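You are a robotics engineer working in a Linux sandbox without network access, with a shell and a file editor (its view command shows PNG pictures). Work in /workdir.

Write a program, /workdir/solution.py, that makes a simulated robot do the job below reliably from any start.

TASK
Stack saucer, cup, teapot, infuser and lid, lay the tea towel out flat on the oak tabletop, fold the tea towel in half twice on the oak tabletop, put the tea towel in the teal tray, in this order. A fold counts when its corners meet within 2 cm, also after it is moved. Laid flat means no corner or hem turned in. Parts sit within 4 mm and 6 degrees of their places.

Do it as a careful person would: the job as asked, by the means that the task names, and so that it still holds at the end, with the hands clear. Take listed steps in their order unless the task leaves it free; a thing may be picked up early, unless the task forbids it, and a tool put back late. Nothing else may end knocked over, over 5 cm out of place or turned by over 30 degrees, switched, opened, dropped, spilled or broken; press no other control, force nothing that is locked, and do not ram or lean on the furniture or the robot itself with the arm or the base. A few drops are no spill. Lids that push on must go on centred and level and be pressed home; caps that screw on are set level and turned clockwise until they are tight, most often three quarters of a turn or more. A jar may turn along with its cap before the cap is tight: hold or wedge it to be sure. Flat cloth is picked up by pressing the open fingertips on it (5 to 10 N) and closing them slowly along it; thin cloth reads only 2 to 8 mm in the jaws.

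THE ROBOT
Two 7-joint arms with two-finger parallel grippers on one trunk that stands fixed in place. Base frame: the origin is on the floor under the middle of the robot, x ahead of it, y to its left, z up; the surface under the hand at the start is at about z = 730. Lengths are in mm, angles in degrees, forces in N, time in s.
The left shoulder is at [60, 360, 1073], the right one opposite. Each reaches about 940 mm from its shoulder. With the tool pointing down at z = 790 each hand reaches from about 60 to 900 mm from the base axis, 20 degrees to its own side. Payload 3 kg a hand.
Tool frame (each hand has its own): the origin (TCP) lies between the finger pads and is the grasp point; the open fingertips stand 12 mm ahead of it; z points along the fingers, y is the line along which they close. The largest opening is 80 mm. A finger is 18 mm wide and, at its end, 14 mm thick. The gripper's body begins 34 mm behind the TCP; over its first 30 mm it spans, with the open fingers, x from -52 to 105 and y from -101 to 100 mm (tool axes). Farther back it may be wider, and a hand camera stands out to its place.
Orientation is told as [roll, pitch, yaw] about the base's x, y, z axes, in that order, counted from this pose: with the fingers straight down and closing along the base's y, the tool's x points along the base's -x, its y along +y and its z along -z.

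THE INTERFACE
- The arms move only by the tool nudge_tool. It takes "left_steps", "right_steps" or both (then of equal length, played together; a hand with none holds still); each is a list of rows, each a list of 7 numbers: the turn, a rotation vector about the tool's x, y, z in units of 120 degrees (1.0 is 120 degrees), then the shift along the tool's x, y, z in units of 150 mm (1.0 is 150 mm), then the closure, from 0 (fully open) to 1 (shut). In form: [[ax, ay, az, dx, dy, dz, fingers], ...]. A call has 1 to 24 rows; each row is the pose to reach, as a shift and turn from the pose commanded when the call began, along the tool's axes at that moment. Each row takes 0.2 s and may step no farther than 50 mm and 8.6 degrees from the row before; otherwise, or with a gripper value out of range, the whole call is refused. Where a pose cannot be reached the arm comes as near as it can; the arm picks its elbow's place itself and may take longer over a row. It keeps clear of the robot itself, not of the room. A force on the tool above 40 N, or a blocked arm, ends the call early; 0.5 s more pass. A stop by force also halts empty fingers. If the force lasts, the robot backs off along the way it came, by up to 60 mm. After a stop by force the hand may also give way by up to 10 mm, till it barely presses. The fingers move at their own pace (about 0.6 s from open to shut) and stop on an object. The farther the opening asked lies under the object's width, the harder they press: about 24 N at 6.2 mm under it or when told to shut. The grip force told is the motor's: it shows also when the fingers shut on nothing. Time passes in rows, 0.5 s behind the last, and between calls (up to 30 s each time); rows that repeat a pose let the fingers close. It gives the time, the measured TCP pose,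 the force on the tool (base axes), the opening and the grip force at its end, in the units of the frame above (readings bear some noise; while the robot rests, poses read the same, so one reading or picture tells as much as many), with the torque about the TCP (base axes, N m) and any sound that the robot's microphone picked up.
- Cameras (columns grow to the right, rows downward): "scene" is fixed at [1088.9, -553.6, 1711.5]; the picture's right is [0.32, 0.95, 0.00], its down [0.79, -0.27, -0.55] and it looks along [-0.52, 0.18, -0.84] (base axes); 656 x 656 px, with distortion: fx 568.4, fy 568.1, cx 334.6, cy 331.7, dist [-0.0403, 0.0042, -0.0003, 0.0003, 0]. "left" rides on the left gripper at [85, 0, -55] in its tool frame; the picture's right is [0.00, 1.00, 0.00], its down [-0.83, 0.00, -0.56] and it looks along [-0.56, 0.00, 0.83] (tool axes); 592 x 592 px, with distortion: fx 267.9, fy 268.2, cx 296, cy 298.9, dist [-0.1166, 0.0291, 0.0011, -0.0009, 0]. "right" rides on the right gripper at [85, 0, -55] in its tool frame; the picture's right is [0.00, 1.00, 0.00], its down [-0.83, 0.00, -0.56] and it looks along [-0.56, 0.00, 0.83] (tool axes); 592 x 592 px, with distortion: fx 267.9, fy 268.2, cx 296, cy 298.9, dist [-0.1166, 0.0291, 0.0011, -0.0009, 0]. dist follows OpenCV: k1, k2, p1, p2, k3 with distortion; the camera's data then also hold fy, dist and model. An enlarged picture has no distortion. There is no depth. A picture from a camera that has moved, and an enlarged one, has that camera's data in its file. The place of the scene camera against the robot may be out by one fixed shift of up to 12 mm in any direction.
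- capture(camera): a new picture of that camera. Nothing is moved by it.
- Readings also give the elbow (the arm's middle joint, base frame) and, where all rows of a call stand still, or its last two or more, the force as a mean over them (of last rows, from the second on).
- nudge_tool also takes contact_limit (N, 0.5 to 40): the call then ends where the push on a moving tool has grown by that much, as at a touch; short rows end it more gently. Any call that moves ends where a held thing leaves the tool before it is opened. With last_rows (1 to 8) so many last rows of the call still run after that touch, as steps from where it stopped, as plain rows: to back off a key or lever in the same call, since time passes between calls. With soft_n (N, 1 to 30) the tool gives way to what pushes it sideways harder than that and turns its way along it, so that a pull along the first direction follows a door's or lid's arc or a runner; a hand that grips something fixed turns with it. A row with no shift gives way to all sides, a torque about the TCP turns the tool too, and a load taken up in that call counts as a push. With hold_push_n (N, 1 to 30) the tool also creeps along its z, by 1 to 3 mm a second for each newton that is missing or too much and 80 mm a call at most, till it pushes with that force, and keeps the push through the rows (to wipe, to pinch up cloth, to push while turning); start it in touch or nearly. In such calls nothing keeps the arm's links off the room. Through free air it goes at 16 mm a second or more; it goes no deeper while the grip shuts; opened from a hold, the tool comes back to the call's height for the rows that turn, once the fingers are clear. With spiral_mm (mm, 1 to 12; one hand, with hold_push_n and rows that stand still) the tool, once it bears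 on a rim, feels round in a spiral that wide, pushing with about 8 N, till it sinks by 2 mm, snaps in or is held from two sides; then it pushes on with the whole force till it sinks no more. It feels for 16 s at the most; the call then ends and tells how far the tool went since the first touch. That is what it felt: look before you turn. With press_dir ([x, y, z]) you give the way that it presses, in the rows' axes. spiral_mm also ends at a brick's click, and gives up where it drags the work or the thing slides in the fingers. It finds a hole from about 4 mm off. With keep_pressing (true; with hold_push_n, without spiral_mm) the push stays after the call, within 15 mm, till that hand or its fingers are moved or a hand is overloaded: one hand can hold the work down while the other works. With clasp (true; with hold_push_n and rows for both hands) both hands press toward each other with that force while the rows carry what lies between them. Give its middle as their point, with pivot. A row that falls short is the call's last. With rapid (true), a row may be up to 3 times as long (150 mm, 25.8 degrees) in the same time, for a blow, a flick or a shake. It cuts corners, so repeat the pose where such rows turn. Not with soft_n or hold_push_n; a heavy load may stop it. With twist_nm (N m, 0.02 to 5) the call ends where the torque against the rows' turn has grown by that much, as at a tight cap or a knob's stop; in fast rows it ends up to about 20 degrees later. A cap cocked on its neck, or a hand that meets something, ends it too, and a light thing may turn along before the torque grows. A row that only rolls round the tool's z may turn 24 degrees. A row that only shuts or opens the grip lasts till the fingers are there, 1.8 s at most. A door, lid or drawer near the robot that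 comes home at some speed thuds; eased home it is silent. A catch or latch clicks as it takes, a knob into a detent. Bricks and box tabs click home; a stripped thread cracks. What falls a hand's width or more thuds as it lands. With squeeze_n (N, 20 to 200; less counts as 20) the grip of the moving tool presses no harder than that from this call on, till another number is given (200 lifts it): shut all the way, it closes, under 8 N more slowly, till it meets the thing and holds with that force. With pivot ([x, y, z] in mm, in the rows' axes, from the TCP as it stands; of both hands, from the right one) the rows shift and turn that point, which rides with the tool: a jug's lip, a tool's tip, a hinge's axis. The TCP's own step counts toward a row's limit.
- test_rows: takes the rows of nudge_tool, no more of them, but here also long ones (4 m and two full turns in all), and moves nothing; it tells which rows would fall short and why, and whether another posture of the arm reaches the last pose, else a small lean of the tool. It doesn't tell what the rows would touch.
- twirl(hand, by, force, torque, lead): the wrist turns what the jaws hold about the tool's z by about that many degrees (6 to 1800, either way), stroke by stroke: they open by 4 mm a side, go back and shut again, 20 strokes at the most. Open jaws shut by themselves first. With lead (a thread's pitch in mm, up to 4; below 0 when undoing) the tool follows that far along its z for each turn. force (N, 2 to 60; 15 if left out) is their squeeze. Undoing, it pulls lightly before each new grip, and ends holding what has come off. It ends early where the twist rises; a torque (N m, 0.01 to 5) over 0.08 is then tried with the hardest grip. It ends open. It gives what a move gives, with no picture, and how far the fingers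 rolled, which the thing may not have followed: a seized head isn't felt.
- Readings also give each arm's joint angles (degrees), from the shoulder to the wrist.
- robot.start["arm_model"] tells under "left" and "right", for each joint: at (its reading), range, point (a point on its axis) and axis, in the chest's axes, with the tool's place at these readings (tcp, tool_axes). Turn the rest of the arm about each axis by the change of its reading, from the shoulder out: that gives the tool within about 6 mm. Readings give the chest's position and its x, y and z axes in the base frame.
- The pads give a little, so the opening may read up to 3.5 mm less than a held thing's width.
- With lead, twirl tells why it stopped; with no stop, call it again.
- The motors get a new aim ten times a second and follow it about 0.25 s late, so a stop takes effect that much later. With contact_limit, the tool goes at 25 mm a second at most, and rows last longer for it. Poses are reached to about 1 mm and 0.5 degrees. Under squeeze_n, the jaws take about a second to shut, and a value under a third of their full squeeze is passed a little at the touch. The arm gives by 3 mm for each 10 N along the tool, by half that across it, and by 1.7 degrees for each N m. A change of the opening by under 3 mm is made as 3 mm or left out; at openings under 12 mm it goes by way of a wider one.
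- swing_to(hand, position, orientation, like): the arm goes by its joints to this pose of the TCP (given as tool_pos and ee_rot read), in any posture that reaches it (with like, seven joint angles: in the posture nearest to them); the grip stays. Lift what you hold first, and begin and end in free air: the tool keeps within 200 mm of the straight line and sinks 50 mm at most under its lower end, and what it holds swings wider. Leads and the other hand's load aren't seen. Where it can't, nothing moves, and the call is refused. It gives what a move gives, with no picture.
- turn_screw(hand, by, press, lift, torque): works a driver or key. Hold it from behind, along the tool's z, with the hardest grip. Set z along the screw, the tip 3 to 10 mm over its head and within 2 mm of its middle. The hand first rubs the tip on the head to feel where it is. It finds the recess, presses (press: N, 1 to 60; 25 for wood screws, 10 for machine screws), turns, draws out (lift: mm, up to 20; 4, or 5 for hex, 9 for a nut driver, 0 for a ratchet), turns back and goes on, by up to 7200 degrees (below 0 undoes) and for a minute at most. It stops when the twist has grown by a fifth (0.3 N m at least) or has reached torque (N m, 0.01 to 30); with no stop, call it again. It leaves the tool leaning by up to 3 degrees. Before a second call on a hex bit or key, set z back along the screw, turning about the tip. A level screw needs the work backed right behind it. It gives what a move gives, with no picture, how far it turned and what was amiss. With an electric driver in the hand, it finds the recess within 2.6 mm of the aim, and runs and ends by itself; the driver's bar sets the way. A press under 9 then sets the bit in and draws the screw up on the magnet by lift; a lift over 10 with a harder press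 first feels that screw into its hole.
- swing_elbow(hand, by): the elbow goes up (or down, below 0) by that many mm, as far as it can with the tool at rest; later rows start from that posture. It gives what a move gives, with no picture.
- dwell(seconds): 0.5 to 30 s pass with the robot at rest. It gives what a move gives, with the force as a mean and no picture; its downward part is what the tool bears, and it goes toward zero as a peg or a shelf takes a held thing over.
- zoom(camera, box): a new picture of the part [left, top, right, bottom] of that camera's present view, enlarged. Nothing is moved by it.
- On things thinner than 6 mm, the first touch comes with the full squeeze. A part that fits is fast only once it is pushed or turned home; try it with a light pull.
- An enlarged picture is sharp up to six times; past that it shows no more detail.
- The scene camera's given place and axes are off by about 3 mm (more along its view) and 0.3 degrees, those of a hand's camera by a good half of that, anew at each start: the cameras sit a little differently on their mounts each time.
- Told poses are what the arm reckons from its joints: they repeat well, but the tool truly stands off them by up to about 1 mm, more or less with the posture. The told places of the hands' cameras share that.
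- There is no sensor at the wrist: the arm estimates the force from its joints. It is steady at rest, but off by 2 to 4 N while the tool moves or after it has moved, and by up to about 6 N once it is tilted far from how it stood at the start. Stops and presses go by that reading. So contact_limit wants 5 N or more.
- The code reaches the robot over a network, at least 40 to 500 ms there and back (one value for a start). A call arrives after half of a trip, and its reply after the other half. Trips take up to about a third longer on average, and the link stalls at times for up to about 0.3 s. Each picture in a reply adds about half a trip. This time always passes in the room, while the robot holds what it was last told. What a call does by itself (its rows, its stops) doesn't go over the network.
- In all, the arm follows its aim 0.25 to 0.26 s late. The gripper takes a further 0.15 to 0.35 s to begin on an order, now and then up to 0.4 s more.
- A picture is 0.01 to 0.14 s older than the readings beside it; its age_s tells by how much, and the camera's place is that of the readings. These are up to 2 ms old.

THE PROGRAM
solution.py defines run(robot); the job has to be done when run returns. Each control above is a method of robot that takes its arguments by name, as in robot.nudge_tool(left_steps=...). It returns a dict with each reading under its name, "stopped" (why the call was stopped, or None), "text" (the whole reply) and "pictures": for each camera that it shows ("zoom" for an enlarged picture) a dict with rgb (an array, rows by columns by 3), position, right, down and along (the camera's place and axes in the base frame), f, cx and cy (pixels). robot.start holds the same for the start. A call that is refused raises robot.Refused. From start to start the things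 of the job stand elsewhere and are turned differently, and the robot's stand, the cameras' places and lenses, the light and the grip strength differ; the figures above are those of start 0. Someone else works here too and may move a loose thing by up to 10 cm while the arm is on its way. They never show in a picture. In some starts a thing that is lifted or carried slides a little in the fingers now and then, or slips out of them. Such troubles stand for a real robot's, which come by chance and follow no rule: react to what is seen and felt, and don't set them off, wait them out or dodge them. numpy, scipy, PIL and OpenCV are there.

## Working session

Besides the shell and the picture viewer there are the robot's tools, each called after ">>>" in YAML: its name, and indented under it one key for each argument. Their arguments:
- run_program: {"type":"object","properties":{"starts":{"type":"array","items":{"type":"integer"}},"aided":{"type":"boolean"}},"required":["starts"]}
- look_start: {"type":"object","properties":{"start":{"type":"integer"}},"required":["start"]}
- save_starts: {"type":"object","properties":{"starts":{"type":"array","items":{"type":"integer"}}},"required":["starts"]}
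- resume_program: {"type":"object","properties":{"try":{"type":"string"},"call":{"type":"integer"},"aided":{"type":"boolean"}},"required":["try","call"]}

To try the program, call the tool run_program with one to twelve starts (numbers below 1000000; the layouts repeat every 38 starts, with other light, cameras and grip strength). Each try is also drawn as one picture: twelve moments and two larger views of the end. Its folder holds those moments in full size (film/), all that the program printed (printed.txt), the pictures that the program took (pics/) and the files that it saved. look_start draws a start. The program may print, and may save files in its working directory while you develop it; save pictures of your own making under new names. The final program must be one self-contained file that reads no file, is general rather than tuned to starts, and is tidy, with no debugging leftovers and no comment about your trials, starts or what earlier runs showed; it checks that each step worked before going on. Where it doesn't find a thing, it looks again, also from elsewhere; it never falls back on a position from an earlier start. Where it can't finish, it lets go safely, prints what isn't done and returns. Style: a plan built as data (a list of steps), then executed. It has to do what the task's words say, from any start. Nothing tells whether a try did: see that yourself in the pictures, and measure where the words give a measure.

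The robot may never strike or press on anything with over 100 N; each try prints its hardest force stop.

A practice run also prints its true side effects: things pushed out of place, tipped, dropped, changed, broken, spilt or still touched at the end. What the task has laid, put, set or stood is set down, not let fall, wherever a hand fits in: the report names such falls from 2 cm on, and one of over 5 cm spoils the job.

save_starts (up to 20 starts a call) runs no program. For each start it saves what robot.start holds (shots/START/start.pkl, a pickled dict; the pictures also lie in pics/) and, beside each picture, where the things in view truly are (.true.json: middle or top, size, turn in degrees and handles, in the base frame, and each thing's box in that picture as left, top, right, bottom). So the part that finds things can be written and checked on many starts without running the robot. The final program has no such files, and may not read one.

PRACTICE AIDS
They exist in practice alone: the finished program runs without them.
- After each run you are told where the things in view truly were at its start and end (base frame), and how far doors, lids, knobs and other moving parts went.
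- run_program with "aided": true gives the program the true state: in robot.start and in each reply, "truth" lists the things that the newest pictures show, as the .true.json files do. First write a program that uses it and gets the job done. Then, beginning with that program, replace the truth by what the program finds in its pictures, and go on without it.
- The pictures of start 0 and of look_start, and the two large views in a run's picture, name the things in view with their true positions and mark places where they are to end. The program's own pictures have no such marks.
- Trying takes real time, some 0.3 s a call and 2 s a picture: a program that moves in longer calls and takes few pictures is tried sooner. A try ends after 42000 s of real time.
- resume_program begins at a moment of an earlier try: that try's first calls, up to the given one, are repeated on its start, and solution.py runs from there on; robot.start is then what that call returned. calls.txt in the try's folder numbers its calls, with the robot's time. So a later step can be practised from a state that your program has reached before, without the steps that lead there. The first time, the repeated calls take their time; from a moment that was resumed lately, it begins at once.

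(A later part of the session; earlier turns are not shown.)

```bash
cd /workdir; cat dev/cloth.py
```

```text
# ---------------------------------------------------------------- seeing the towel

TOWEL = np.array([392.0, 270.0])


def yellowness(view):
    red, yellow, _ = np.moveaxis(view.tones, -1, 0)
    return (ramp(yellow - red, 0.28, 0.62) * ramp(red, -0.2, -0.05)).astype(np.float32)


def outer_contour(mask):
    """The columns and rows round a mask's largest patch."""
    return max(cv2.findContours(mask.astype(np.uint8), cv2.RETR_EXTERNAL, cv2.CHAIN_APPROX_NONE)[0], key=len)[:, 0]


@dataclass
class Tip:
    """A pointed place of the outline, with ways to pinch it: a cost, the middle and the tool's yaw."""
    point: np.ndarray
    angle: float
    pinches: list


class Outline:
    """The towel as it shows from above: its area, its middle, and points 2 mm apart round its rim."""
    CELL = 1.5

    def __init__(self, views, table):
        points = table.grid(TABLE_HALF[0] + 45.0, TABLE_HALF[1], self.CELL, 2.0)[:-int(45.0 / self.CELL)]
        cover, count = pooled(views, [yellowness(view) for view in views], points)
        labels, number = ndimage.label(ndimage.binary_opening(ndimage.gaussian_filter(cover, 0.7) > 0.5))
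        sizes = np.bincount(labels.ravel(), minlength=2)[1:] * self.CELL ** 2
        if sizes.max() < 1500.0:
            raise Failed("the towel was not seen")
        mask = ndimage.binary_fill_holes(labels == np.argmax(sizes) + 1)
        self.area, self.middle = mask.sum() * self.CELL ** 2, points[mask].mean(0)
        columns, rows = outer_contour(mask).T
        rim = ndimage.gaussian_filter1d(points[rows, columns], 1.0, axis=0, mode="wrap")
        length = np.cumsum(norm(rim - np.roll(rim, 1, 0)))
        chosen = np.searchsorted(length, np.arange(0.0, length[-1], 2.0))
        self.rim, self.sure = rim[chosen], ndimage.binary_erosion(count > 0, iterations=3, border_value=1)[rows, columns][chosen]
        if np.cross(self.rim, np.roll(self.rim, -1, 0))[:, 2].sum() < 0:
            self.rim, self.sure = self.rim[::-1], self.sure[::-1]
        self.rim += np.cross(unit(np.roll(self.rim, -2, 0) - np.roll(self.rim, 2, 0)), UP) * self.CELL / 2

    def tips(self):
        rim, count = self.rim, len(self.rim)
        ahead, behind = np.roll(rim, -18, 0) - rim, np.roll(rim, 18, 0) - rim
        angle = (heading(behind) - heading(ahead)) % 360.0
        sharpest = (angle == ndimage.minimum_filter1d(angle, 31, mode="wrap")) & (angle < 140.0)
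        tips = []
        for i in np.flatnonzero(sharpest & ndimage.minimum_filter1d(self.sure, 31, mode="wrap")):
            pinches = []
            for way in (1, -1):
                near, middle, far, across = (rim[(i + way * k) % count] for k in (4, 15, 27, -15))
                inward = np.cross(UP, unit(far - near)) * way
                point = middle + inward * min(12.0, norm(across - middle) / 2)
                pinches += [(abs(skew) / 4.0, point, heading(inward) + skew) for skew in (0.0, -20.0, 20.0)]
            inward = unit(unit(ahead[i]) + unit(behind[i]))
            pinches += [(12.0, rim[i] + inward * 34.0, heading(inward) + 90.0), (18.0, rim[i] + inward * 34.0, heading(inward))]
            tips.append(Tip(rim[i], angle[i], pinches))
        return tips

    def box(self, angle):
        """The frame and the size of the rectangle that the rim follows, with u nearest to this heading."""
        centre, _, turned = cv2.minAreaRect(self.rim[:, :2].astype(np.float32))
        frame = Frame((*centre, 0.0), angle + wrap(turned - angle, 90.0))
        for _ in range(3):
            local = frame.local(self.rim)[:, :2]
            half, sides, slopes = np.abs(local).max(0), np.zeros((2, 2)), []
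            for axis, sign in product((0, 1), (-1, 1)):
                on = (local[:, axis] * sign > half[axis] / 2) & (np.abs(local[:, 1 - axis]) < 0.7 * half[1 - axis])
                along, out = local[on, 1 - axis], local[on, axis]
                if on.sum() < 10:
                    return frame, 2 * half
                sides[axis, (sign + 1) // 2] = np.median(out)
                slopes.append((np.polyfit(along, out, 1)[0] * (1 if axis else -1), half[1 - axis] ** 2))
            slope = np.average(np.array(slopes)[:, 0], weights=np.array(slopes)[:, 1])
            frame = Frame(frame.at(*sides.mean(1)), frame.angle + np.degrees(np.arctan(slope)))
        return frame, sides[:, 1] - sides[:, 0]

    def edges_across(self, frame, u, band=25.0):
        """Where the rim lies on both sides of a frame's u axis, near this place along it."""
        local = frame.local(self.rim)
        near = local[np.abs(local[:, 0] - u) < band, 1]
        if not (np.any(near < 0) and np.any(near > 0)):
            raise Failed("the towel has lost its shape")
        return np.array([np.median(near[near < 0]), np.median(near[near > 0])])

    def dents(self, frame, size):
        """How far the rim stays from each corner of a rectangle, and its deepest dent anywhere."""
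        corners = frame.at(size[0] / 2 * np.array([-1, -1, 1, 1]), size[1] / 2 * np.array([-1, 1, -1, 1]), 2.0)
        return norm(self.rim - corners[:, None]).min(1), -frame.outside(size / 2, self.rim).min()


def see_towel(job, closely=False):
    """The outline of the towel on the table. Closely takes two looks from right above it."""
    views = []
    for place in (job.towel, job.table.at(-120.0, -150.0), job.table.at(-120.0, 120.0), job.table.at(100.0, 0.0)):
        if closely and not views:
            hand = job.hover(place, 360.0)
            views.append(job.capture(hand))
            job.turn_half_round(hand)
            views.append(job.capture(hand))
        else:
            views.append(job.look(place, 430.0))
        try:
            outline = Outline(views, job.table)
        except Failed:
            continue
        job.towel = outline.middle
        note('towel', outline)
        if outline.sure.mean() > 0.97 or len(views) > 3:
            return outline
    raise Failed("the towel was not found")


def lower_tips(view, guess):
    """Rays to the lowest places of the hanging towel's outline in a picture, with the outline's angle at each.

    Cloth seen edge-on is pale, so the outline takes in whatever is faintly yellow and joins the plainly yellow part.
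    """
    across = np.cross(unit(at_height(guess - view.origin, 0.0)), UP)
    points = guess + np.arange(-200.0, 200.0)[:, None] * across + np.arange(-150.0, 310.0)[:, None, None] * UP
    tones, seen = view.sample(view.tones, points)
    red, yellow, _ = np.moveaxis(tones, -1, 0)
    labels = ndimage.label(seen & (yellow - red > 0.45) & (red > -0.1))[0]
    plain = np.isin(labels, np.flatnonzero(np.bincount(labels.ravel())[1:] > 300) + 1)
    if not plain.any():
        raise Failed("the hanging towel was not seen")
    tint, away = yellow - 0.7 * np.abs(red), ndimage.distance_transform_edt(~plain)
    faint = seen & (away < 55.0) & (tint > np.median(tint[(away > 25.0) & (away < 90.0)]) + 0.1)
    labels = ndimage.label(faint | plain, np.ones((3, 3)))[0]
    rim = outer_contour(labels == np.argmax(np.bincount(labels[plain])))
    before, after = (unit(np.roll(rim, way * 14, 0) - rim) for way in (1, -1))
    angle = np.degrees(np.arccos(np.clip(np.sum(before * after, -1), -1.0, 1.0)))
    height = rim[:, 1] + angle / 8.0
    lowest = np.flatnonzero((height == ndimage.minimum_filter1d(height, 41, mode="wrap")) & (height < height.min() + 70.0))
    return [(unit(points[rim[i, 1], rim[i, 0]] - view.origin), angle[i]) for i in sorted(lowest, key=height.take)[:4]]


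def lowest_point(views, guess):
    """The lowest place of the hanging towel on which the views agree, and whether it is plainly a corner."""
    options = []
    for tips in product(*(lower_tips(view, guess) for view in views)):
        off_ray = [np.eye(3) - np.outer(ray, ray) for ray, _ in tips]
        point = np.linalg.solve(sum(off_ray), sum(x @ view.origin for x, view in zip(off_ray, views)))
        miss = max(norm(x @ (point - view.origin)) for x, view in zip(off_ray, views))
        angle = max(angle for _, angle in tips)
        options.append((point[2] + 8.0 * miss + angle / 4.0, point, miss < 12.0 and angle < 130.0))
    return min(options, key=lambda option: option[0])[1:]


# ---------------------------------------------------------------- handling cloth

def clear_of_trays(job, points):
    return np.minimum(job.tray.outside(TRAY_HALF, points), job.tea_tray.outside(TEA_TRAY_HALF, points))


def clear_of_china(job, points, radius=0.0):
    """How far points, or level discs round them, are from the tea things with their handles."""
    room = np.inf
    for part, placing in job.placings.items():
        reach = max([part.radius] + [r for r, _ in part.limbs]) / 2 + part.radius / 2
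        beside = norm((points - placing.foot)[..., :2]) - reach - radius
        room = np.minimum(room, np.maximum(beside, points[..., 2] - placing.foot[2] - part.height))
    return room


def arm_room(job, hand, p, axes):
    """How far a whole arm stays above the trays and off the tea things."""
    undersides = posed_balls(hand, p, axes) - UP * BALLS[:, None]
    return min(clear_of_china(job, undersides, BALLS).min(), undersides[:, 2].min() - TABLE_Z - TRAY_RIM)


def asides(stage):
    """How two hands that are close lean their tools toward each other, which keeps the arms apart."""
    if len(stage) == 1:
        return dict.fromkeys(stage, 0.0)
    across = at_height(stage["right"][0] - stage["left"][0], 0.0)
    aside = unit(across) * 0.36 * ramp(-norm(across), -340.0, -300.0)[..., None]
    return {"left": aside, "right": -aside}


def poses_of(stage):
    return {hand: (stage[hand][0], leant_for_reach(hand, *stage[hand], aside)) for hand, aside in asides(stage).items()}


def stage_cost(job, stage):
    """The cost of hands at places, given as {hand: (positions, yaws)} for any number of candidates at once."""
    cost, arms = 0.0, []
    for hand, aside in asides(stage).items():
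        p, yaw = stage[hand]
        pointing, reached = pointing_for_reach(hand, p, aside)
        arms.append(arm_balls(hand, p, pointing, yaw))
        cost = cost + 30.0 * (1.0 + pointing[..., 2]) + ~reached * IMPOSSIBLE
        cost = cost + lacking(160.0 - np.abs(wrist_roll(hand, p, yaw)), 25.0, 4.0)
        gripper = arms[-1][..., :6, :] - UP * 35.0
        room = clear_of_china(job, gripper, 45.0).min(-1)
        cost = cost + lacking(room, 35.0, 4.0) + lacking(room, 20.0, 1.0)
        over_table = job.table.outside(TABLE_HALF, gripper) < 45.0
        cost = cost + (lacking(gripper[..., 2], TABLE_Z + 30.0, 2.0) * over_table).max(-1)
        cost = cost + lacking(np.maximum(clear_of_trays(job, p), p[..., 2] - TABLE_Z - 15.0), 55.0, 1.5)
        cost = cost + lacking(p[..., 0], 230.0) + lacking(-job.table.local(p)[..., 0], 100.0 - TABLE_HALF[0], 2.0)
    return cost + crowding(*arms, *(SHOULDER[other(hand)][None] for hand in stage if len(stage) == 1))


def candidate(index, shape, stage):
    """One candidate's stage out of a stage of many."""
    return {hand: (np.broadcast_to(p, (*shape, 3))[index], np.broadcast_to(yaw, shape)[index])
            for hand, (p, yaw) in stage.items()}


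def legs_through(job, stages):
    """Legs through stages, with the tools leant for reach. Two hands turn round each other without parting."""
    now = {hand: (p, yaw_of(axes)) for hand, (p, axes) in job.rig.aim.items()}
    legs = []
    for stage in stages:
        rolls = {hand: [wrist_roll(hand, *now[hand]), wrist_roll(hand, *stage[hand])] for hand in stage}
        parts = max(max(abs(rolls[hand][1] - rolls[hand][0]) / 60.0, norm(p - now[hand][0]) / 170.0)
                    for hand, (p, _) in stage.items())
        for share in np.linspace(0.0, 1.0, int(parts) + 2)[1:]:
            places = {hand: now[hand][0] + (p - now[hand][0]) * share for hand, (p, _) in stage.items()}
            if len(stage) == 2:
                spans = [at_height(x["left"][0] - x["right"][0], 0.0) for x in (now, stage)]
                angle = heading(spans[0]) + wrap(heading(spans[1]) - heading(spans[0])) * share
                half = bearing(angle) * np.interp(share, (0, 1), norm(spans)) / 2
                middle = (places["left"] + places["right"]) / 2
                places = {hand: at_height(middle + half * side, places[hand][2]) for hand, side in zip(HANDS, (1, -1))}
            legs.append(poses_of({hand: (p, np.interp(share, (0, 1), rolls[hand]) - wrist_roll(hand, p, 0.0))
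                                  for hand, p in places.items()}))
        now.update(stage)
    return legs


def choose(job, what, costs, stages_of):
    """The index of the cheapest candidate whose stages clear everything and pass a dry run."""
    order, posts = np.argsort(costs, axis=None), job.posts()
    for flat in order[RANKS[RANKS < len(order)]]:
        index = np.unravel_index(flat, costs.shape)
        if costs[index] < IMPOSSIBLE:
            legs = legs_through(job, stages_of(index))
            room = min(job.clearance(*pose, 20.0, posts) for row in job.rig.samples(legs, 60.0, 30.0)[1:] for *pose, _ in row.values())
            note('choose', what[:22], costs[index], room, [(hand[0], job.table.local(p).astype(int), int(wrap(y - job.table.angle))) for hand, (p, y) in stages_of(index)[-1].items()] if room > 9 else '')
            if room > 9.0 and job.rig.can(legs):
                return index
    raise Failed("no way was found to " + what)


def convey(job, stages, step=40.0):
    """Takes the cloth through stages and checks that the hands still have it."""
    arrived = job.rig.play(legs_through(job, stages), step=step)
    note('convey', 'towel')
    if not all(job.holds(hand) for stage in stages for hand in stage):
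        raise Failed("the towel slipped out of the fingers")
    if not arrived:
        raise Failed("the hands did not get through with the towel")


def raised(job, hands, h):
    """The stage in which the hands have risen, if need be, to a height above the table."""
    aims = {hand: job.rig.aim[hand] for hand in hands}
    return {hand: (at_height(p, max(p[2], TABLE_Z + h)), yaw_of(axes)) for hand, (p, axes) in aims.items()}


def press_poses(job, hand, ways, gap):
    """Costs and poses for setting both fingertips on the cloth, from ways to do so: a cost, the middle and the yaw."""
    posts, options = job.posts(), []
    for (extra, point, yaw), half_turn, lean in product(ways, (0.0, 180.0), (0.0, 10.0, -10.0, 20.0, -20.0, 30.0, -30.0)):
        axes = tool_axes(yaw + half_turn, lean)
        p = at_height(point, TABLE_Z + 2.0 - TIP * axes[2, 2] + 9.0 * abs(axes[2, 0]))
        cost = extra + job.pose_cost(hand, p, axes, gap, posts) + abs(lean)
        if cost < IMPOSSIBLE:
            options.append((cost + job.turn_cost(hand, p, axes) / 4, {hand: (p, axes)}))
    return options


def press_pairs(job, ways, gap):
    """The same for both hands at once, from each hand's ways."""
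    options = [press_poses(job, hand, ways[hand], gap) for hand in HANDS]
    if not all(options):
        return []
    left, right = (np.array([posed_balls(hand, *poses[hand]) for _, poses in some]) for hand, some in zip(HANDS, options))
    crowds = crowding(left[:, None], right) / 2
    return [(a[0] + b[0] + crowd, {**a[1], **b[1]})
            for (a, b), crowd in zip(product(*options), crowds.ravel()) if crowd < IMPOSSIBLE / 2]


def reachable(job, options, gap):
    """The poses of the cheapest option (cost, {hand: pose}) that a dry run finds a way to."""
    options = sorted((option for option in options if option[0] < IMPOSSIBLE), key=lambda option: option[0])
    for rank in RANKS[RANKS < len(options)]:
        poses = options[rank][1]
        job.park(*(hand for hand in HANDS if hand not in poses or rank > 2))
        above = {hand: (p + UP * 60.0, axes, gap) for hand, (p, axes) in poses.items()}
        if job.rig.can(job.legs_to(above) + [poses]):
            note('reach', rank, options[rank][0], [(hand[0], job.table.local(p)[:2], yaw_of(axes) - job.table.angle, np.degrees(np.arccos(-axes[2, 2] * 0.999999))) for hand, (p, axes) in poses.items()])
            return poses
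    raise Failed("the hands do not get to the towel")


def press(job, poses, gap, force, close):
    """Presses the open fingertips on the cloth at poses ({hand: (position, axes)}) and may close them along it."""
    rig = job.rig
    job.go({hand: (p + UP * 60.0, axes, gap) for hand, (p, axes) in poses.items()})
    rig.play([{hand: (p + UP * h,) for hand, (p, _) in poses.items()} for h in (12.0, 4.0)], step=26.0)
    upright = all(axes[2, 2] < -0.999 for _, axes in poses.values())
    for hands in [list(poses)] if upright else [[hand] for hand in poses]:
        push = dict(hold_push_n=force, press_dir=[float(x) for x in -poses[hands[0]][1][2]])
        legs = [dict(dict.fromkeys(hands, ()), rows=6)]
        if close:
            legs += [dict(dict.fromkeys(hands, (None, None, 22.0)), rows=3), dict.fromkeys(hands, (None, None, 0.0))]
        if not rig.play(legs, **push) and close and rig.reading["stopped"]:
            rig.play([dict(dict.fromkeys(hands, ()), rows=4)], **push)


def pinch(job, poses, gap, force=9.0):
    """Pinches up the cloth at poses. Tells whether every hand has it."""
    job.cornered -= set(poses)
    press(job, poses, gap, force, True)
    job.rig.play([{hand: (job.rig.aim[hand][0] + UP * 8.0,) for hand in poses}])
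    note('pinch', [job.rig.width(hand) for hand in poses], 'towel')
    return all(job.holds(hand) for hand in poses)


def release(job, hands, gap=50.0):
    rig = job.rig
    if not hands:
        return
    job.cornered -= set(hands)
    rig.play([dict.fromkeys(hands, (None, None, gap))])
    rig.play([{hand: (rig.aim[hand][0] + UP * 90.0,) for hand in hands}], step=30.0)


def stretch(job, longest):
    """Parts the hands slowly until the cloth between them is taut. Gives how far apart they then are."""
    rig = job.rig
    span = rig.aim["left"][0] - rig.aim["right"][0]
    outward = unit(span) * max(longest - norm(span), 6.0) / 2
    stage = {hand: (rig.aim[hand][0] + outward * side, yaw_of(rig.aim[hand][1])) for hand, side in zip(HANDS, (1, -1))}
    rig.play([poses_of(stage)], step=10.0, contact_limit=6.0)
    note('stretch', norm(rig.pose("left")[0] - rig.pose("right")[0]), 'towel')
    return norm(rig.pose("left")[0] - rig.pose("right")[0])
```

```bash
cd /workdir; sed -n 1,260p dev/towel.py
```

```text
# ---------------------------------------------------------------- finding corners in the air

DIAGONAL = 456.0


def beside(tip, toward, back, up, lean):
    return tip - bearing(toward) * back + UP * up, tool_axes(toward, lean)


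def approach(hand, tip):
    """The heading along which a hand can best reach up to a point in the air."""
    swing = np.interp(norm((tip - SHOULDER[hand])[:2]), (350.0, 550.0, 650.0, 750.0), (80.0, 60.0, 42.0, 36.0))
    return azimuth(hand, tip) + (swing if hand == "right" else -swing)


def looking_poses(hand, tip):
    side = 1.0 if hand == "right" else -1.0
    return [beside(tip, approach(hand, tip) + side * swing, 215.0, 110.0, 85.0) for swing in (22.0, 0.0, -22.0)]


def reaching_poses(tip, toward):
    """Poses that bring the fingers, pointing upward, round a hanging corner from below."""
    return [beside(tip, toward, *place) for place in ((170.0, -30.0, 120.0), (15.0, -40.0, 125.0), (0.0, 20.0, 125.0))]


def legs_to_look(job, hand, tip):
    first, *rest = looking_poses(hand, tip)
    return [{hand: pose} for pose in job.rig.route(hand, job.rig.aim[hand], first, OPEN) + rest]


def hang_up(job, holder, twist):
    """Lifts the towel clear of the table, to where the other hand can reach its lower end. Gives that place."""
    taker, options = other(holder), []
    for u, v, h in product(np.arange(-200.0, -39.0, 40.0), np.arange(-100.0, 101.0, 40.0), (300.0, 345.0, 390.0)):
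        tip = job.table.at(u, v, h)
        if pointing_for_reach(holder, tip + UP * DIAGONAL)[1]:
            room = min(arm_room(job, taker, *pose) for pose in reaching_poses(tip, approach(taker, tip))[:2])
            distance = norm((tip - SHOULDER[taker])[:2])
            options.append((norm(tip - job.table.at(-100.0, -20.0, 300.0)) / 10.0 + lacking(room, 60.0, 5.0)
                            + lacking(130.0, abs(distance - 570.0), 20.0), tip))
    options.sort(key=lambda option: option[0])
    for rank in RANKS[RANKS < len(options)]:
        tip = options[rank][1]
        toward = approach(taker, tip)
        stages = [raised(job, [holder], 300.0), {holder: (tip + UP * DIAGONAL, toward + 180.0 + twist)}]
        reaching = [{taker: pose} for pose in reaching_poses(tip, toward)]
        if job.rig.can(legs_through(job, stages) + legs_to_look(job, taker, tip) + reaching):
            note('station', holder, rank, options[rank][0], job.table.local(tip))
            convey(job, stages)
            return tip
    raise Failed("no place was found to hang the towel")


def find_lowest_corner(job, hand, guess):
    """Looks at the hanging towel from three sides, and again if it ends far from the guess."""
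    for _ in range(2):
        legs, views = legs_to_look(job, hand, guess), []
        if not job.rig.can(legs):
            break
        for part in (legs[:-2], legs[-2:-1], legs[-1:]):
            job.rig.play(part + [{hand: ()}])
            views.append(job.rig.capture(hand))
            note('look', 'low')
        tip, is_corner = lowest_point(views, guess)
        note('lowest', tip, 'low', is_corner, 'length', norm(tip - job.rig.aim[other(hand)][0]))
        if abs(tip[2] - guess[2]) < 110.0:
            return tip, is_corner
        guess = at_height(guess, np.clip(tip[2] - 30.0, guess[2], guess[2] + 170.0))
    raise Failed("the lower end of the hanging towel was not found")


def levelling_legs(job, taker, tip, toward):
    """Legs that swing two hands from one above the other to side by side, with the tools turning downward."""
    holder = other(taker)
    top = job.rig.aim[holder][0]
    span, legs = np.clip(norm(top - tip) - 70.0, 250.0, 370.0), []
    for share in (1 / 3, 2 / 3, 1.0):
        line = bearing(toward) * np.sin(share * np.pi / 2) + UP * np.cos(share * np.pi / 2)
        middle = at_height((top + tip) / 2, np.interp(share, (0, 1), ((top + tip)[2] / 2, tip[2] + 120.0)))
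        legs.append(poses_of({taker: (middle - line * span / 2, toward), holder: (middle + line * span / 2, toward + 180.0)}))
        if share < 1.0:
            legs[-1][taker] = beside(middle - line * span / 2, toward, 0.0, 0.0, 125.0 * (1.0 - share))
    return legs


def take_lowest_corner(job, holder, twist):
    """Hangs the towel from one hand and takes its lowest corner with the other. Gives how far down that hung."""
    rig, taker = job.rig, other(holder)
    tip, is_corner = find_lowest_corner(job, taker, hang_up(job, holder, twist))
    length = norm(tip - rig.aim[holder][0])
    for swing in (0.0, 12.0, -12.0, 24.0, -24.0):
        toward = approach(taker, tip) + swing
        poses, levelling = reaching_poses(tip, toward), levelling_legs(job, taker, tip, toward)
        if min(arm_room(job, taker, *pose) for pose in poses) > 10.0 and rig.can([{taker: pose} for pose in poses] + levelling):
            break
    else:
        raise Failed("the hand does not get to the hanging corner")
    rig.move(taker, *poses[:2])
    rig.move(taker, poses[2], (), (None, None, 0.0), step=22.0)
    note('air', swing, rig.width(taker), 'held', rig.capture(taker))
    if not job.holds(taker):
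        rig.move(taker, (None, None, OPEN), *poses[1::-1], looking_poses(taker, tip)[1])
        raise Failed("the hanging corner was not gripped")
    if not rig.play(levelling, step=40.0) or not all(map(job.holds, HANDS)):
        raise Failed("the towel slipped out of the fingers")
    note('level', 'held')
    job.cornered = job.cornered | {taker} if is_corner else job.cornered - {taker}
    return length


def hand_over(job, keeper):
    """Brings both hands close together high above the table and lets one of them go."""
    rig, hand, path = job.rig, other(keeper), ((0.0, 630.0),)
    lays = lays_over(job, np.arange(-260.0, -19.0, 40.0), np.arange(-100.0, 121.0, 40.0), np.arange(-150.0, -29.0, 20.0), 1.0)
    here = {hand: p for hand, (p, _) in rig.aim.items()}
    costs = sum(norm(p - here[hand]) for hand, (p, _) in lays.stages(250.0, path)[0].items()) / 30.0
    costs += lacking(-job.table.outside(TABLE_HALF, lays.at(0.0, 0.0)), 100.0)
    convey(job, best_lay(job, "hand the towel over", lays, costs, 250.0, path).stages(250.0, path))
    rig.move(hand, (None, None, OPEN))
    p, axes = rig.aim[hand]
    p = p + unit(p - rig.aim[keeper][0]) * 130.0
    rig.move(hand, (p, leant_for_reach(hand, p, yaw_of(axes))))


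# ---------------------------------------------------------------- laying the towel out

SHORT_SPAN = 295.0
CROWN = ((240.0, 290.0), (232.0, 238.0), (130.0, 182.0), (0.0, 105.0))
SPREAD = ((405.0, 425.0), (400.0, 392.0), (280.0, 320.0), (125.0, 170.0), (50.0, 100.0), (15.0, 50.0), (0.0, 28.0))


def pinching_cost(job, hand, points, spread):
    """A cost for how badly a hand could pinch at points that may turn out so far from these."""
    return (lacking(spare_reach(hand, at_height(points, TABLE_Z + 14.0)), spread)
            + lacking(clear_of_trays(job, points), spread + 30.0)
            + lacking(-job.table.outside(TABLE_HALF, points), spread + 10.0)
            + lacking(clear_of_china(job, points), spread + 70.0))


class Lays:
    """Ways for both hands to lay the towel down, moving square to the line between them with the cloth trailing.

    Each has the middle between the hands at its end, the heading from the left hand to the right one, and each
    hand's yaw against that line.
    """

    def __init__(self, *fields):
        self.fields = np.broadcast_arrays(*fields)
        self.x, self.y, self.angle, self.side, *self.grips = self.fields

    def __getitem__(self, index):
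        return Lays(*(field[index] for field in self.fields))

    def at(self, along, back, h=0.0):
        middle = np.stack([self.x, self.y, np.full_like(self.x, TABLE_Z + h)], -1)
        return middle + bearing(self.angle) * along + bearing(self.angle + 90.0 * self.side) * back

    def stages(self, span, path):
        return [{hand: (self.at(way * span / 2, back, h), self.angle + grip)
                 for hand, way, grip in zip(HANDS, (-1, 1), self.grips)} for back, h in path]


def lays_over(job, us, vs, angles, side):
    u, v, angle = (x.ravel() for x in np.meshgrid(us, vs, angles))
    return Lays(*job.table.at(u, v).T[:2], job.table.angle + angle, side, 0.0, 0.0)


def best_lay(job, what, lays, costs, span, path):
    """Chooses among lays with their costs, and with yaws that twist the cloth in the fingers little."""
    aim = job.rig.aim
    line = heading(aim["right"][0] - aim["left"][0])
    reach = sum(lacking(spare_reach(hand, p), -60.0, 20.0)
                for stage in lays.stages(span, path[::3]) for hand, (p, _) in stage.items())
    best = np.argsort(costs + reach)[:120, None, None]
    twists = np.meshgrid(*[np.arange(-90.0, 91.0, 30.0)] * 2)
    lays = Lays(*lays[best].fields[:4], *(yaw_of(aim[hand][1]) - line + twist for hand, twist in zip(HANDS, twists)))
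    stages = lays.stages(span, path)
    costs = costs[best] + sum((twist / 20.0) ** 2 for twist in twists) + sum(stage_cost(job, x) for x in stages) / 3
    for hand in HANDS:
        roll = wrist_roll(hand, *stages[0][hand]) - wrist_roll(hand, aim[hand][0], yaw_of(aim[hand][1]))
        costs += IMPOSSIBLE * (np.abs(roll) > 190.0)
    lift = raised(job, HANDS, 200.0)
    return lays[choose(job, what, costs, lambda index: [lift] + lays[index].stages(span, path))]


def hang_taut(job, lay, path, longest):
    """Lifts the towel to the start of a path and pulls it taut. Gives how far apart the hands then are."""
    span = norm(job.rig.aim["left"][0] - job.rig.aim["right"][0])
    convey(job, [raised(job, HANDS, 200.0)] + lay.stages(np.clip(span - 15.0, 190.0, longest - 85.0), path[:1]))
    return stretch(job, longest)


def across_line(pinches, line):
    """Ways to pinch, with a cost where the pleat would not run along a line."""
    return [(cost + 12.0 * np.sin(np.radians(yaw - heading(line))) ** 2, point, yaw) for cost, point, yaw in pinches]


def take_two(job, pairs):
    """Pinches the best of some pairs (cost, tip, tip) with both hands. Tells whether they got to one."""
    options = []
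    for cost, *tips in pairs:
        for order in (tips, tips[::-1]):
            line = order[1].point - order[0].point
            ways = {hand: across_line(tip.pinches, line) for hand, tip in zip(HANDS, order)}
            turned = lacking(70.0, abs(wrap(heading(line) - job.table.angle + 90.0)), 4.0)
            lifted = crowding(*(arm_balls(hand, tip.point + UP * 200.0, -UP, heading(line)) for hand, tip in zip(HANDS, order)))
            options += [(cost + more + turned + lifted, poses) for more, poses in press_pairs(job, ways, 40.0)]
    try:
        poses = reachable(job, [option for option in options if option[0] < 300.0], 40.0)
    except Failed:
        return False
    if not pinch(job, poses, 40.0):
        raise Failed("the towel was not gripped by both hands")
    return True


def take_anywhere(job, outline):
    """Pinches the towel with one hand, at best on a square corner far from its middle."""
    ways = [(cost + abs(tip.angle - 90.0) / 6.0 + (240.0 - norm(tip.point - outline.middle)) / 4.0, point, yaw)
            for tip in outline.tips() for cost, point, yaw in tip.pinches]
    ways += [(110.0, outline.middle, yaw) for yaw in (0.0, 60.0, 120.0)]
    if not pinch(job, reachable(job, [x for hand in HANDS for x in press_poses(job, hand, ways, 44.0)], 44.0), 44.0):
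        raise Failed("the towel was not gripped")


def next_corner(lays, keeper, back=165.0):
    """Where the corner a short edge from the keeper's lies, once the towel hung by its diagonal has been trailed."""
    return lays.at(105.0 if keeper == "right" else -105.0, back)


def keeper_cost(job, lays, keeper):
    """The cost of lays if this hand is to keep its corner and the other one is to take the next."""
    hand, corner, touchdown = other(keeper), next_corner(lays, keeper), next_corner(lays, keeper, CROWN[1][0])
    cost = pinching_cost(job, hand, corner, 45.0) + 60.0 * (keeper not in job.cornered)
    cost += lacking(np.minimum(-job.table.outside(TABLE_HALF, touchdown), clear_of_trays(job, touchdown)), 65.0, 5.0)
    return cost + stage_cost(job, {hand: (corner + UP * 14.0, lays.angle), keeper: lays.stages(440.0, CROWN)[-1][keeper]}) / 2


def crown_lays(job):
    """The ways to trail the towel's two free corners on the table, with their costs."""
    lays = lays_over(job, np.arange(-100.0, 141.0, 20.0), np.arange(-160.0, 61.0, 20.0), np.arange(-135.0, -44.0, 15.0), -1.0)
    costs = np.minimum(*(keeper_cost(job, lays, keeper) for keeper in HANDS))
    costs += np.abs(wrap(lays.angle - job.table.angle + 90.0)) / 10.0
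    for (back, h), along in product(CROWN, np.linspace(-230.0, 230.0, 9)):
        hem = lays.at(along, back, h - min(h, 222.0, 380.0 - 1.45 * abs(along)))
        costs += lacking(clear_of_china(job, hem), 35.0, 6.0)
    return lays, costs + sum(lacking(spare_reach(hand, p), -110.0, 12.0) for hand, (p, _) in lays.stages(440.0, CROWN)[-1].items())


def lay_crown(job, lays, costs):
    """Pulls the diagonal taut and trails the corners that hang below it on the table.

    Gives the hand that is to let go, and where the corner next to the other hand should lie.
    """
    lay = best_lay(job, "hang the towel by its diagonal", lays, costs, 450.0, CROWN)
    span = hang_taut(job, lay, CROWN, 475.0) - 8.0
    note('crown', 'held')
    convey(job, lay.stages(span, CROWN), step=30.0)
```

```bash
cd /workdir; sed -n 260,490p dev/towel.py
```

```text
    convey(job, lay.stages(span, CROWN), step=30.0)
    keeper = min(HANDS, key=lambda keeper: keeper_cost(job, lay, keeper))
    return other(keeper), next_corner(lay, keeper)


def take_next_corner(job, hand, place):
    """Lets a hand go and pinches with it the corner that lies near a place."""
    keeper = other(hand)
    p, axes = job.rig.aim[keeper]
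    held = at_height(p, TABLE_Z)
    for aside in (0.5, 0.25):
        leant = leant_for_reach(keeper, p, yaw_of(axes), unit(place - held) * aside)
        if job.clearance(p, leant, 0.0, job.posts()) > 20.0 and job.rig.can([{keeper: (p, leant)}]):
            job.rig.move(keeper, (p, leant))
            break
    for gap in (44.0, 56.0):
        release(job, [hand])
        tips = Outline([job.look(place, 340.0)], job.table).tips()
        note('tips', job.table.local(place), [(job.table.local(tip.point)[:2].astype(int), int(tip.angle)) for tip in tips], 'towel')
        ways = [(cost + norm(tip.point - place) / 4.0 + abs(tip.angle - 90.0) / 4.0, point, yaw)
                for tip in tips if 150.0 < norm(tip.point - held) < 290.0 and norm(tip.point - place) < 110.0 and tip.angle < 125.0
                for cost, point, yaw in across_line(tip.pinches, tip.point - held)]
        if not ways:
            raise Failed("the towel's next corner did not show")
        if pinch(job, reachable(job, press_poses(job, hand, ways, gap), gap), gap):
            return
    raise Failed("the towel's next corner was not gripped")


def lane(job):
    """The line between the trays, as a place along the table's v, that the towel is best laid along."""
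    lines = job.table.at(np.linspace(-270.0, 120.0, 14), np.arange(-120.0, 120.0, 2.0)[:, None])
    costs = lacking(clear_of_trays(job, lines).min(1), TOWEL[1] / 2 + 45.0, 20.0)
    costs += lacking(clear_of_trays(job, lines).min(1), TOWEL[1] / 2 + 10.0, 1.0)
    reach = [lacking(spare_reach(hand, lines[:, end] + UP * 14.0), 5.0, 6.0) for hand in HANDS for end in (1, -2)]
    return job.table.local(lines[np.argmin(costs + np.minimum(reach[0] + reach[3], reach[1] + reach[2])), 0])[1]


def spread(job):
    """Draws the towel by the two held corners onto the table, till they are past its near edge."""
    middle = lane(job)
    lays = lays_over(job, np.arange(-380.0, -279.0, 12.5), middle + np.arange(-60.0, 16.0, 15.0), -90.0, 1.0)
    u, v, _ = job.table.local(lays.at(0.0, 0.0)).T
    costs = np.abs(u + 330.0) / 3.0 + np.abs(v - middle) / 3.0
    costs += lacking(clear_of_trays(job, job.table.at(-100.0, v)), TOWEL[1] / 2 + 10.0, 3.0)
    lay = best_lay(job, "spread the towel", lays, costs, 235.0, SPREAD)
    span = hang_taut(job, lay, SPREAD, SHORT_SPAN + 10.0)
    if span > SHORT_SPAN:
        raise Failed("the hands did not have a short edge of the towel")
    note('edge', 'held')
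    convey(job, lay.stages(span - 6.0, SPREAD), step=30.0)
    job.towel = lay.at(0.0, 230.0)


def draw_onto_table(job):
    """Lets the held corners drop over the table's edge and draws the towel back up by its far end."""
    goal = job.table.at(TOWEL[0] - TABLE_HALF[0] - 8.0, lane(job))
    hand = min(HANDS, key=lambda hand: -min(spare_reach(hand, p + UP * 14.0) for p in (goal, goal - job.table.u * 100.0)))
    release(job, [hand])
    outline = Outline([job.look(job.towel, 400.0)], job.table)
    note('laid', outline, 'towel')
    u, v, _ = job.table.local(outline.rim).T
    if u.max() < -170.0:
        raise Failed("too little of the towel lay on the table")
    far = u > u.max() - 90.0
    middle = (v[far].min() + v[far].max()) / 2
    point = job.table.at(np.median(u[far & (np.abs(v - middle) < 50.0)]) - 20.0, middle)
    options = []
    for cost, poses in press_poses(job, hand, [(0.0, goal, job.table.angle)], OPEN):
        p, axes = poses[hand]
        start = at_height(point, p[2])
        options.append((cost + job.pose_cost(hand, start, axes, OPEN, job.posts()), {hand: (start, axes)}))
    poses = reachable(job, options, OPEN)
    press(job, poses, OPEN, 7.0, False)
    release(job, [other(hand)])
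    job.rig.move(hand, (job.rig.aim[hand][0] + goal - point,), (), step=12.0, hold_push_n=7.0,
                 press_dir=[float(x) for x in -poses[hand][1][2]])
    release(job, [hand], OPEN)
    job.towel = goal - job.table.u * 180.0


def set_down_cloth(job):
    """Opens the hands, after laying whatever cloth they hold on the free part of the table."""
    holders = sorted((hand for hand in HANDS if job.holds(hand)), key=lambda hand: spare_reach(hand, job.table.at(-100.0, 0.0, 50.0)))
    release(job, [hand for hand in HANDS if hand not in holders[-1:] and job.rig.gap[hand] < OPEN], OPEN)
    for hand in holders[-1:]:
        job.park(other(hand))
        ends = job.table.grid(200.0, 120.0, 20.0)[:, :, None]
        yaws = yaw_of(job.rig.aim[hand][1]) + np.array([0.0, -60.0, 60.0])
        stages = [{hand: (ends + job.table.u * u + UP * h, yaws)} for u, h in ((160.0, 470.0), (150.0, 330.0), (0.0, 35.0))]
        costs = sum(stage_cost(job, stage) for stage in stages) + norm(ends - job.table.at(-150.0, -20.0)) / 5.0
        costs += lacking(clear_of_china(job, ends), 130.0) + lacking(-job.table.outside(TABLE_HALF, ends), 80.0)
        lift = raised(job, [hand], 300.0)
        index = choose(job, "set the towel down", costs, lambda i: [lift] + [candidate(i, costs.shape, x) for x in stages])
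        job.rig.play(legs_through(job, [lift] + [candidate(index, costs.shape, stage) for stage in stages]), step=35.0)
        job.towel = at_height(job.rig.aim[hand][0], TABLE_Z) + job.table.u * 80.0
        release(job, [hand], OPEN)


def short_edges(outline):
    """Pairs of square corners, with costs, that lie a short edge apart on a towel that is mostly open."""
    pairs = []
    for a, b in combinations(outline.tips(), 2):
        flaws = abs(norm(a.point - b.point) - TOWEL[1]), abs(a.angle - 90.0), abs(b.angle - 90.0)
        depth = abs(np.cross(unit(a.point - b.point), outline.middle - a.point)[2])
        if outline.area > 0.65 * TOWEL.prod() and flaws[0] < 40.0 and max(flaws[1:]) < 22.0 and depth > 145.0:
            pairs.append((sum(flaws) / 2.0, a, b))
    return pairs


def take_short_edge(job, attempt):
    """From the towel in one hand or both, gets to both holding the ends of a short edge."""
    holder = max((hand for hand in HANDS if job.holds(hand)), key=lambda hand: hand in job.cornered)
    for count in range(4):
        if job.holds(other(holder)):
            hand_over(job, holder)
        elif job.rig.gap[other(holder)] < OPEN:
            release(job, [other(holder)], OPEN)
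            job.park(other(holder))
        length = take_lowest_corner(job, holder, (0.0, 70.0, -70.0)[attempt % 3])
        holder = other(holder)
        if length > 410.0 - 10.0 * count:
            lays, costs = crown_lays(job)
            note('crown cost', costs.min(), sorted(job.cornered))
            if costs.min() < 50.0 + 30.0 * count:
                return take_next_corner(job, *lay_crown(job, lays, costs))
    raise Failed("the towel did not hang open")


def open_out(job, attempt):
    """One round of getting a short edge into the hands and spreading the towel by it."""
    if len(job.free_hands()) < 2:
        take_short_edge(job, attempt)
    elif not take_two(job, short_edges(job.outline)):
        take_anywhere(job, job.outline)
        take_short_edge(job, attempt)
    spread(job)
    draw_onto_table(job)


def is_flat(job, outline):
    frame, size = outline.box(job.table.angle)
    corners, deepest = outline.dents(frame, size)
    note('flat', job.table.local(frame.centre), frame.angle - job.table.angle, size, corners, deepest, 'towel')
    return np.all(size > TOWEL - 9.0) and corners.max() < 10.0 and deepest < 10.0


# ---------------------------------------------------------------- folding

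def fold_lengthwise(job):
    """Lifts the towel by both ends of its middle line and lays it down sideways."""
    outline = job.outline
    frame, size = outline.box(job.table.angle)
    ends = [frame.at(u, outline.edges_across(frame, u * 0.92).mean()) for u in (22.0 - size[0] / 2, size[0] / 2 - 22.0)]
    angle = heading(ends[1] - ends[0])
    poses = reachable(job, [option for near in HANDS for option in press_pairs(
        job, {near: [(0.0, ends[0], angle)], other(near): [(0.0, ends[1], angle)]}, 60.0)], 60.0)
    if not pinch(job, poses, 60.0):
        raise Failed("the towel's ends were not gripped")
    creases, sides = np.arange(20.0, 121.0, 10.0)[:, None], np.array([1.0, -1.0])

    def lay(crease, side):
        return [{hand: (at_height(p, TABLE_Z + h) + frame.v * np.asarray((crease - back) * side)[..., None], yaw_of(axes))
                 for hand, (p, axes) in poses.items()} for back, h in ((140, 170), (130, 135), (50, 65), (0, 22))]

    costs = sum(stage_cost(job, stage) for stage in lay(creases, sides)) + ((creases - 70.0) / 20.0) ** 2
    lift = raised(job, HANDS, 170.0)
    i, j = choose(job, "lay the fold down", costs, lambda i: [lift] + lay(creases[i[0], 0], sides[i[1]]))
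    convey(job, [lift], step=30.0)
    convey(job, lay(creases[i, 0], sides[j]), step=25.0)
    release(job, HANDS)
    job.towel = frame.at(0.0, (creases[i, 0] - 60.0) * sides[j])
    job.outline = see_towel(job, closely=True)
    frame, size = job.outline.box(job.table.angle)
    note('fold1', sides[j], job.table.local(frame.centre), frame.angle - job.table.angle, size, [np.diff(job.outline.edges_across(frame, u)) for u in (-160, 160)], 'towel')


def take_with_one_hand(job, point, yaw, gap, stages_of):
    """Pinches the towel at a point with the hand that can best go on through stages. Gives those."""
    options = []
    for hand in HANDS:
        for cost, poses in press_poses(job, hand, [(0.0, point, yaw)], gap):
            options.append((cost + sum(stage_cost(job, x) for x in stages_of(hand, yaw_of(poses[hand][1]))), poses))
    poses = reachable(job, options, gap)
    if not pinch(job, poses, gap, 8.0):
        raise Failed("the towel was not gripped")
    (hand, (_, axes)), = poses.items()
    return hand, stages_of(hand, yaw_of(axes))


def fold_across(job):
    """Lifts the folded strip by its middle and lays it down toward the robot."""
    frame, size = job.outline.box(job.table.angle)
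    middle = frame.at(0.0, 0.0)

    def stages_of(hand, yaw):
        return [{hand: (frame.at(u, 0.0, h), yaw)}
                for u, h in ((0, 120), (0, 235), (110, 225), (100, 185), (-10, 100), (-75, 50), (-95, 24))]

    hand, stages = take_with_one_hand(job, middle, frame.angle + 90.0, OPEN, stages_of)
    convey(job, stages[:2], step=30.0)
    convey(job, stages[2:], step=25.0)
    release(job, [hand])
    job.outline = see_towel(job, closely=True)
    frame, size = job.outline.box(job.table.angle)
    note('fold2', job.table.local(frame.centre), frame.angle - job.table.angle, size, 'towel')


def put_away(job):
    """Takes the packet by its last crease and lays it in the tray."""
    job.tray = find_tray([job.look(job.tray.centre, 330.0)], job.table, tealness, TRAY_HALF, TRAY_RIM) or job.tray
    frame, size = job.outline.box(job.table.angle)
    tray = Frame(job.tray.centre, frame.angle + wrap(job.tray.angle - frame.angle, 180.0))

    def stages_of(hand, yaw):
        turned = yaw + tray.angle - frame.angle
        return ([{hand: (frame.at(u - size[0] / 2, 0.0, h), yaw)} for u, h in ((30, 60), (110, 160), (170, 245))]
                + [{hand: (tray.at(100.0 - 170.0 * s, 0.0, 24.0 + 170.0 * h), turned)}
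                   for s, h in ((0.0, 1.3), (0.03, 1.1), (0.1, 0.9), (0.55, 0.45), (0.85, 0.15), (1.0, 0.0))])

    hand, stages = take_with_one_hand(job, frame.at(18.0 - size[0] / 2, 0.0), frame.angle + 90.0, 60.0, stages_of)
    convey(job, stages[:4], step=30.0)
    convey(job, stages[4:], step=20.0)
    release(job, [hand], 60.0)
    job.towel = tray.centre
    job.outline = see_towel(job)
    note('tray', job.tray.outside(TRAY_HALF, job.outline.rim).max(), 'towel')
```

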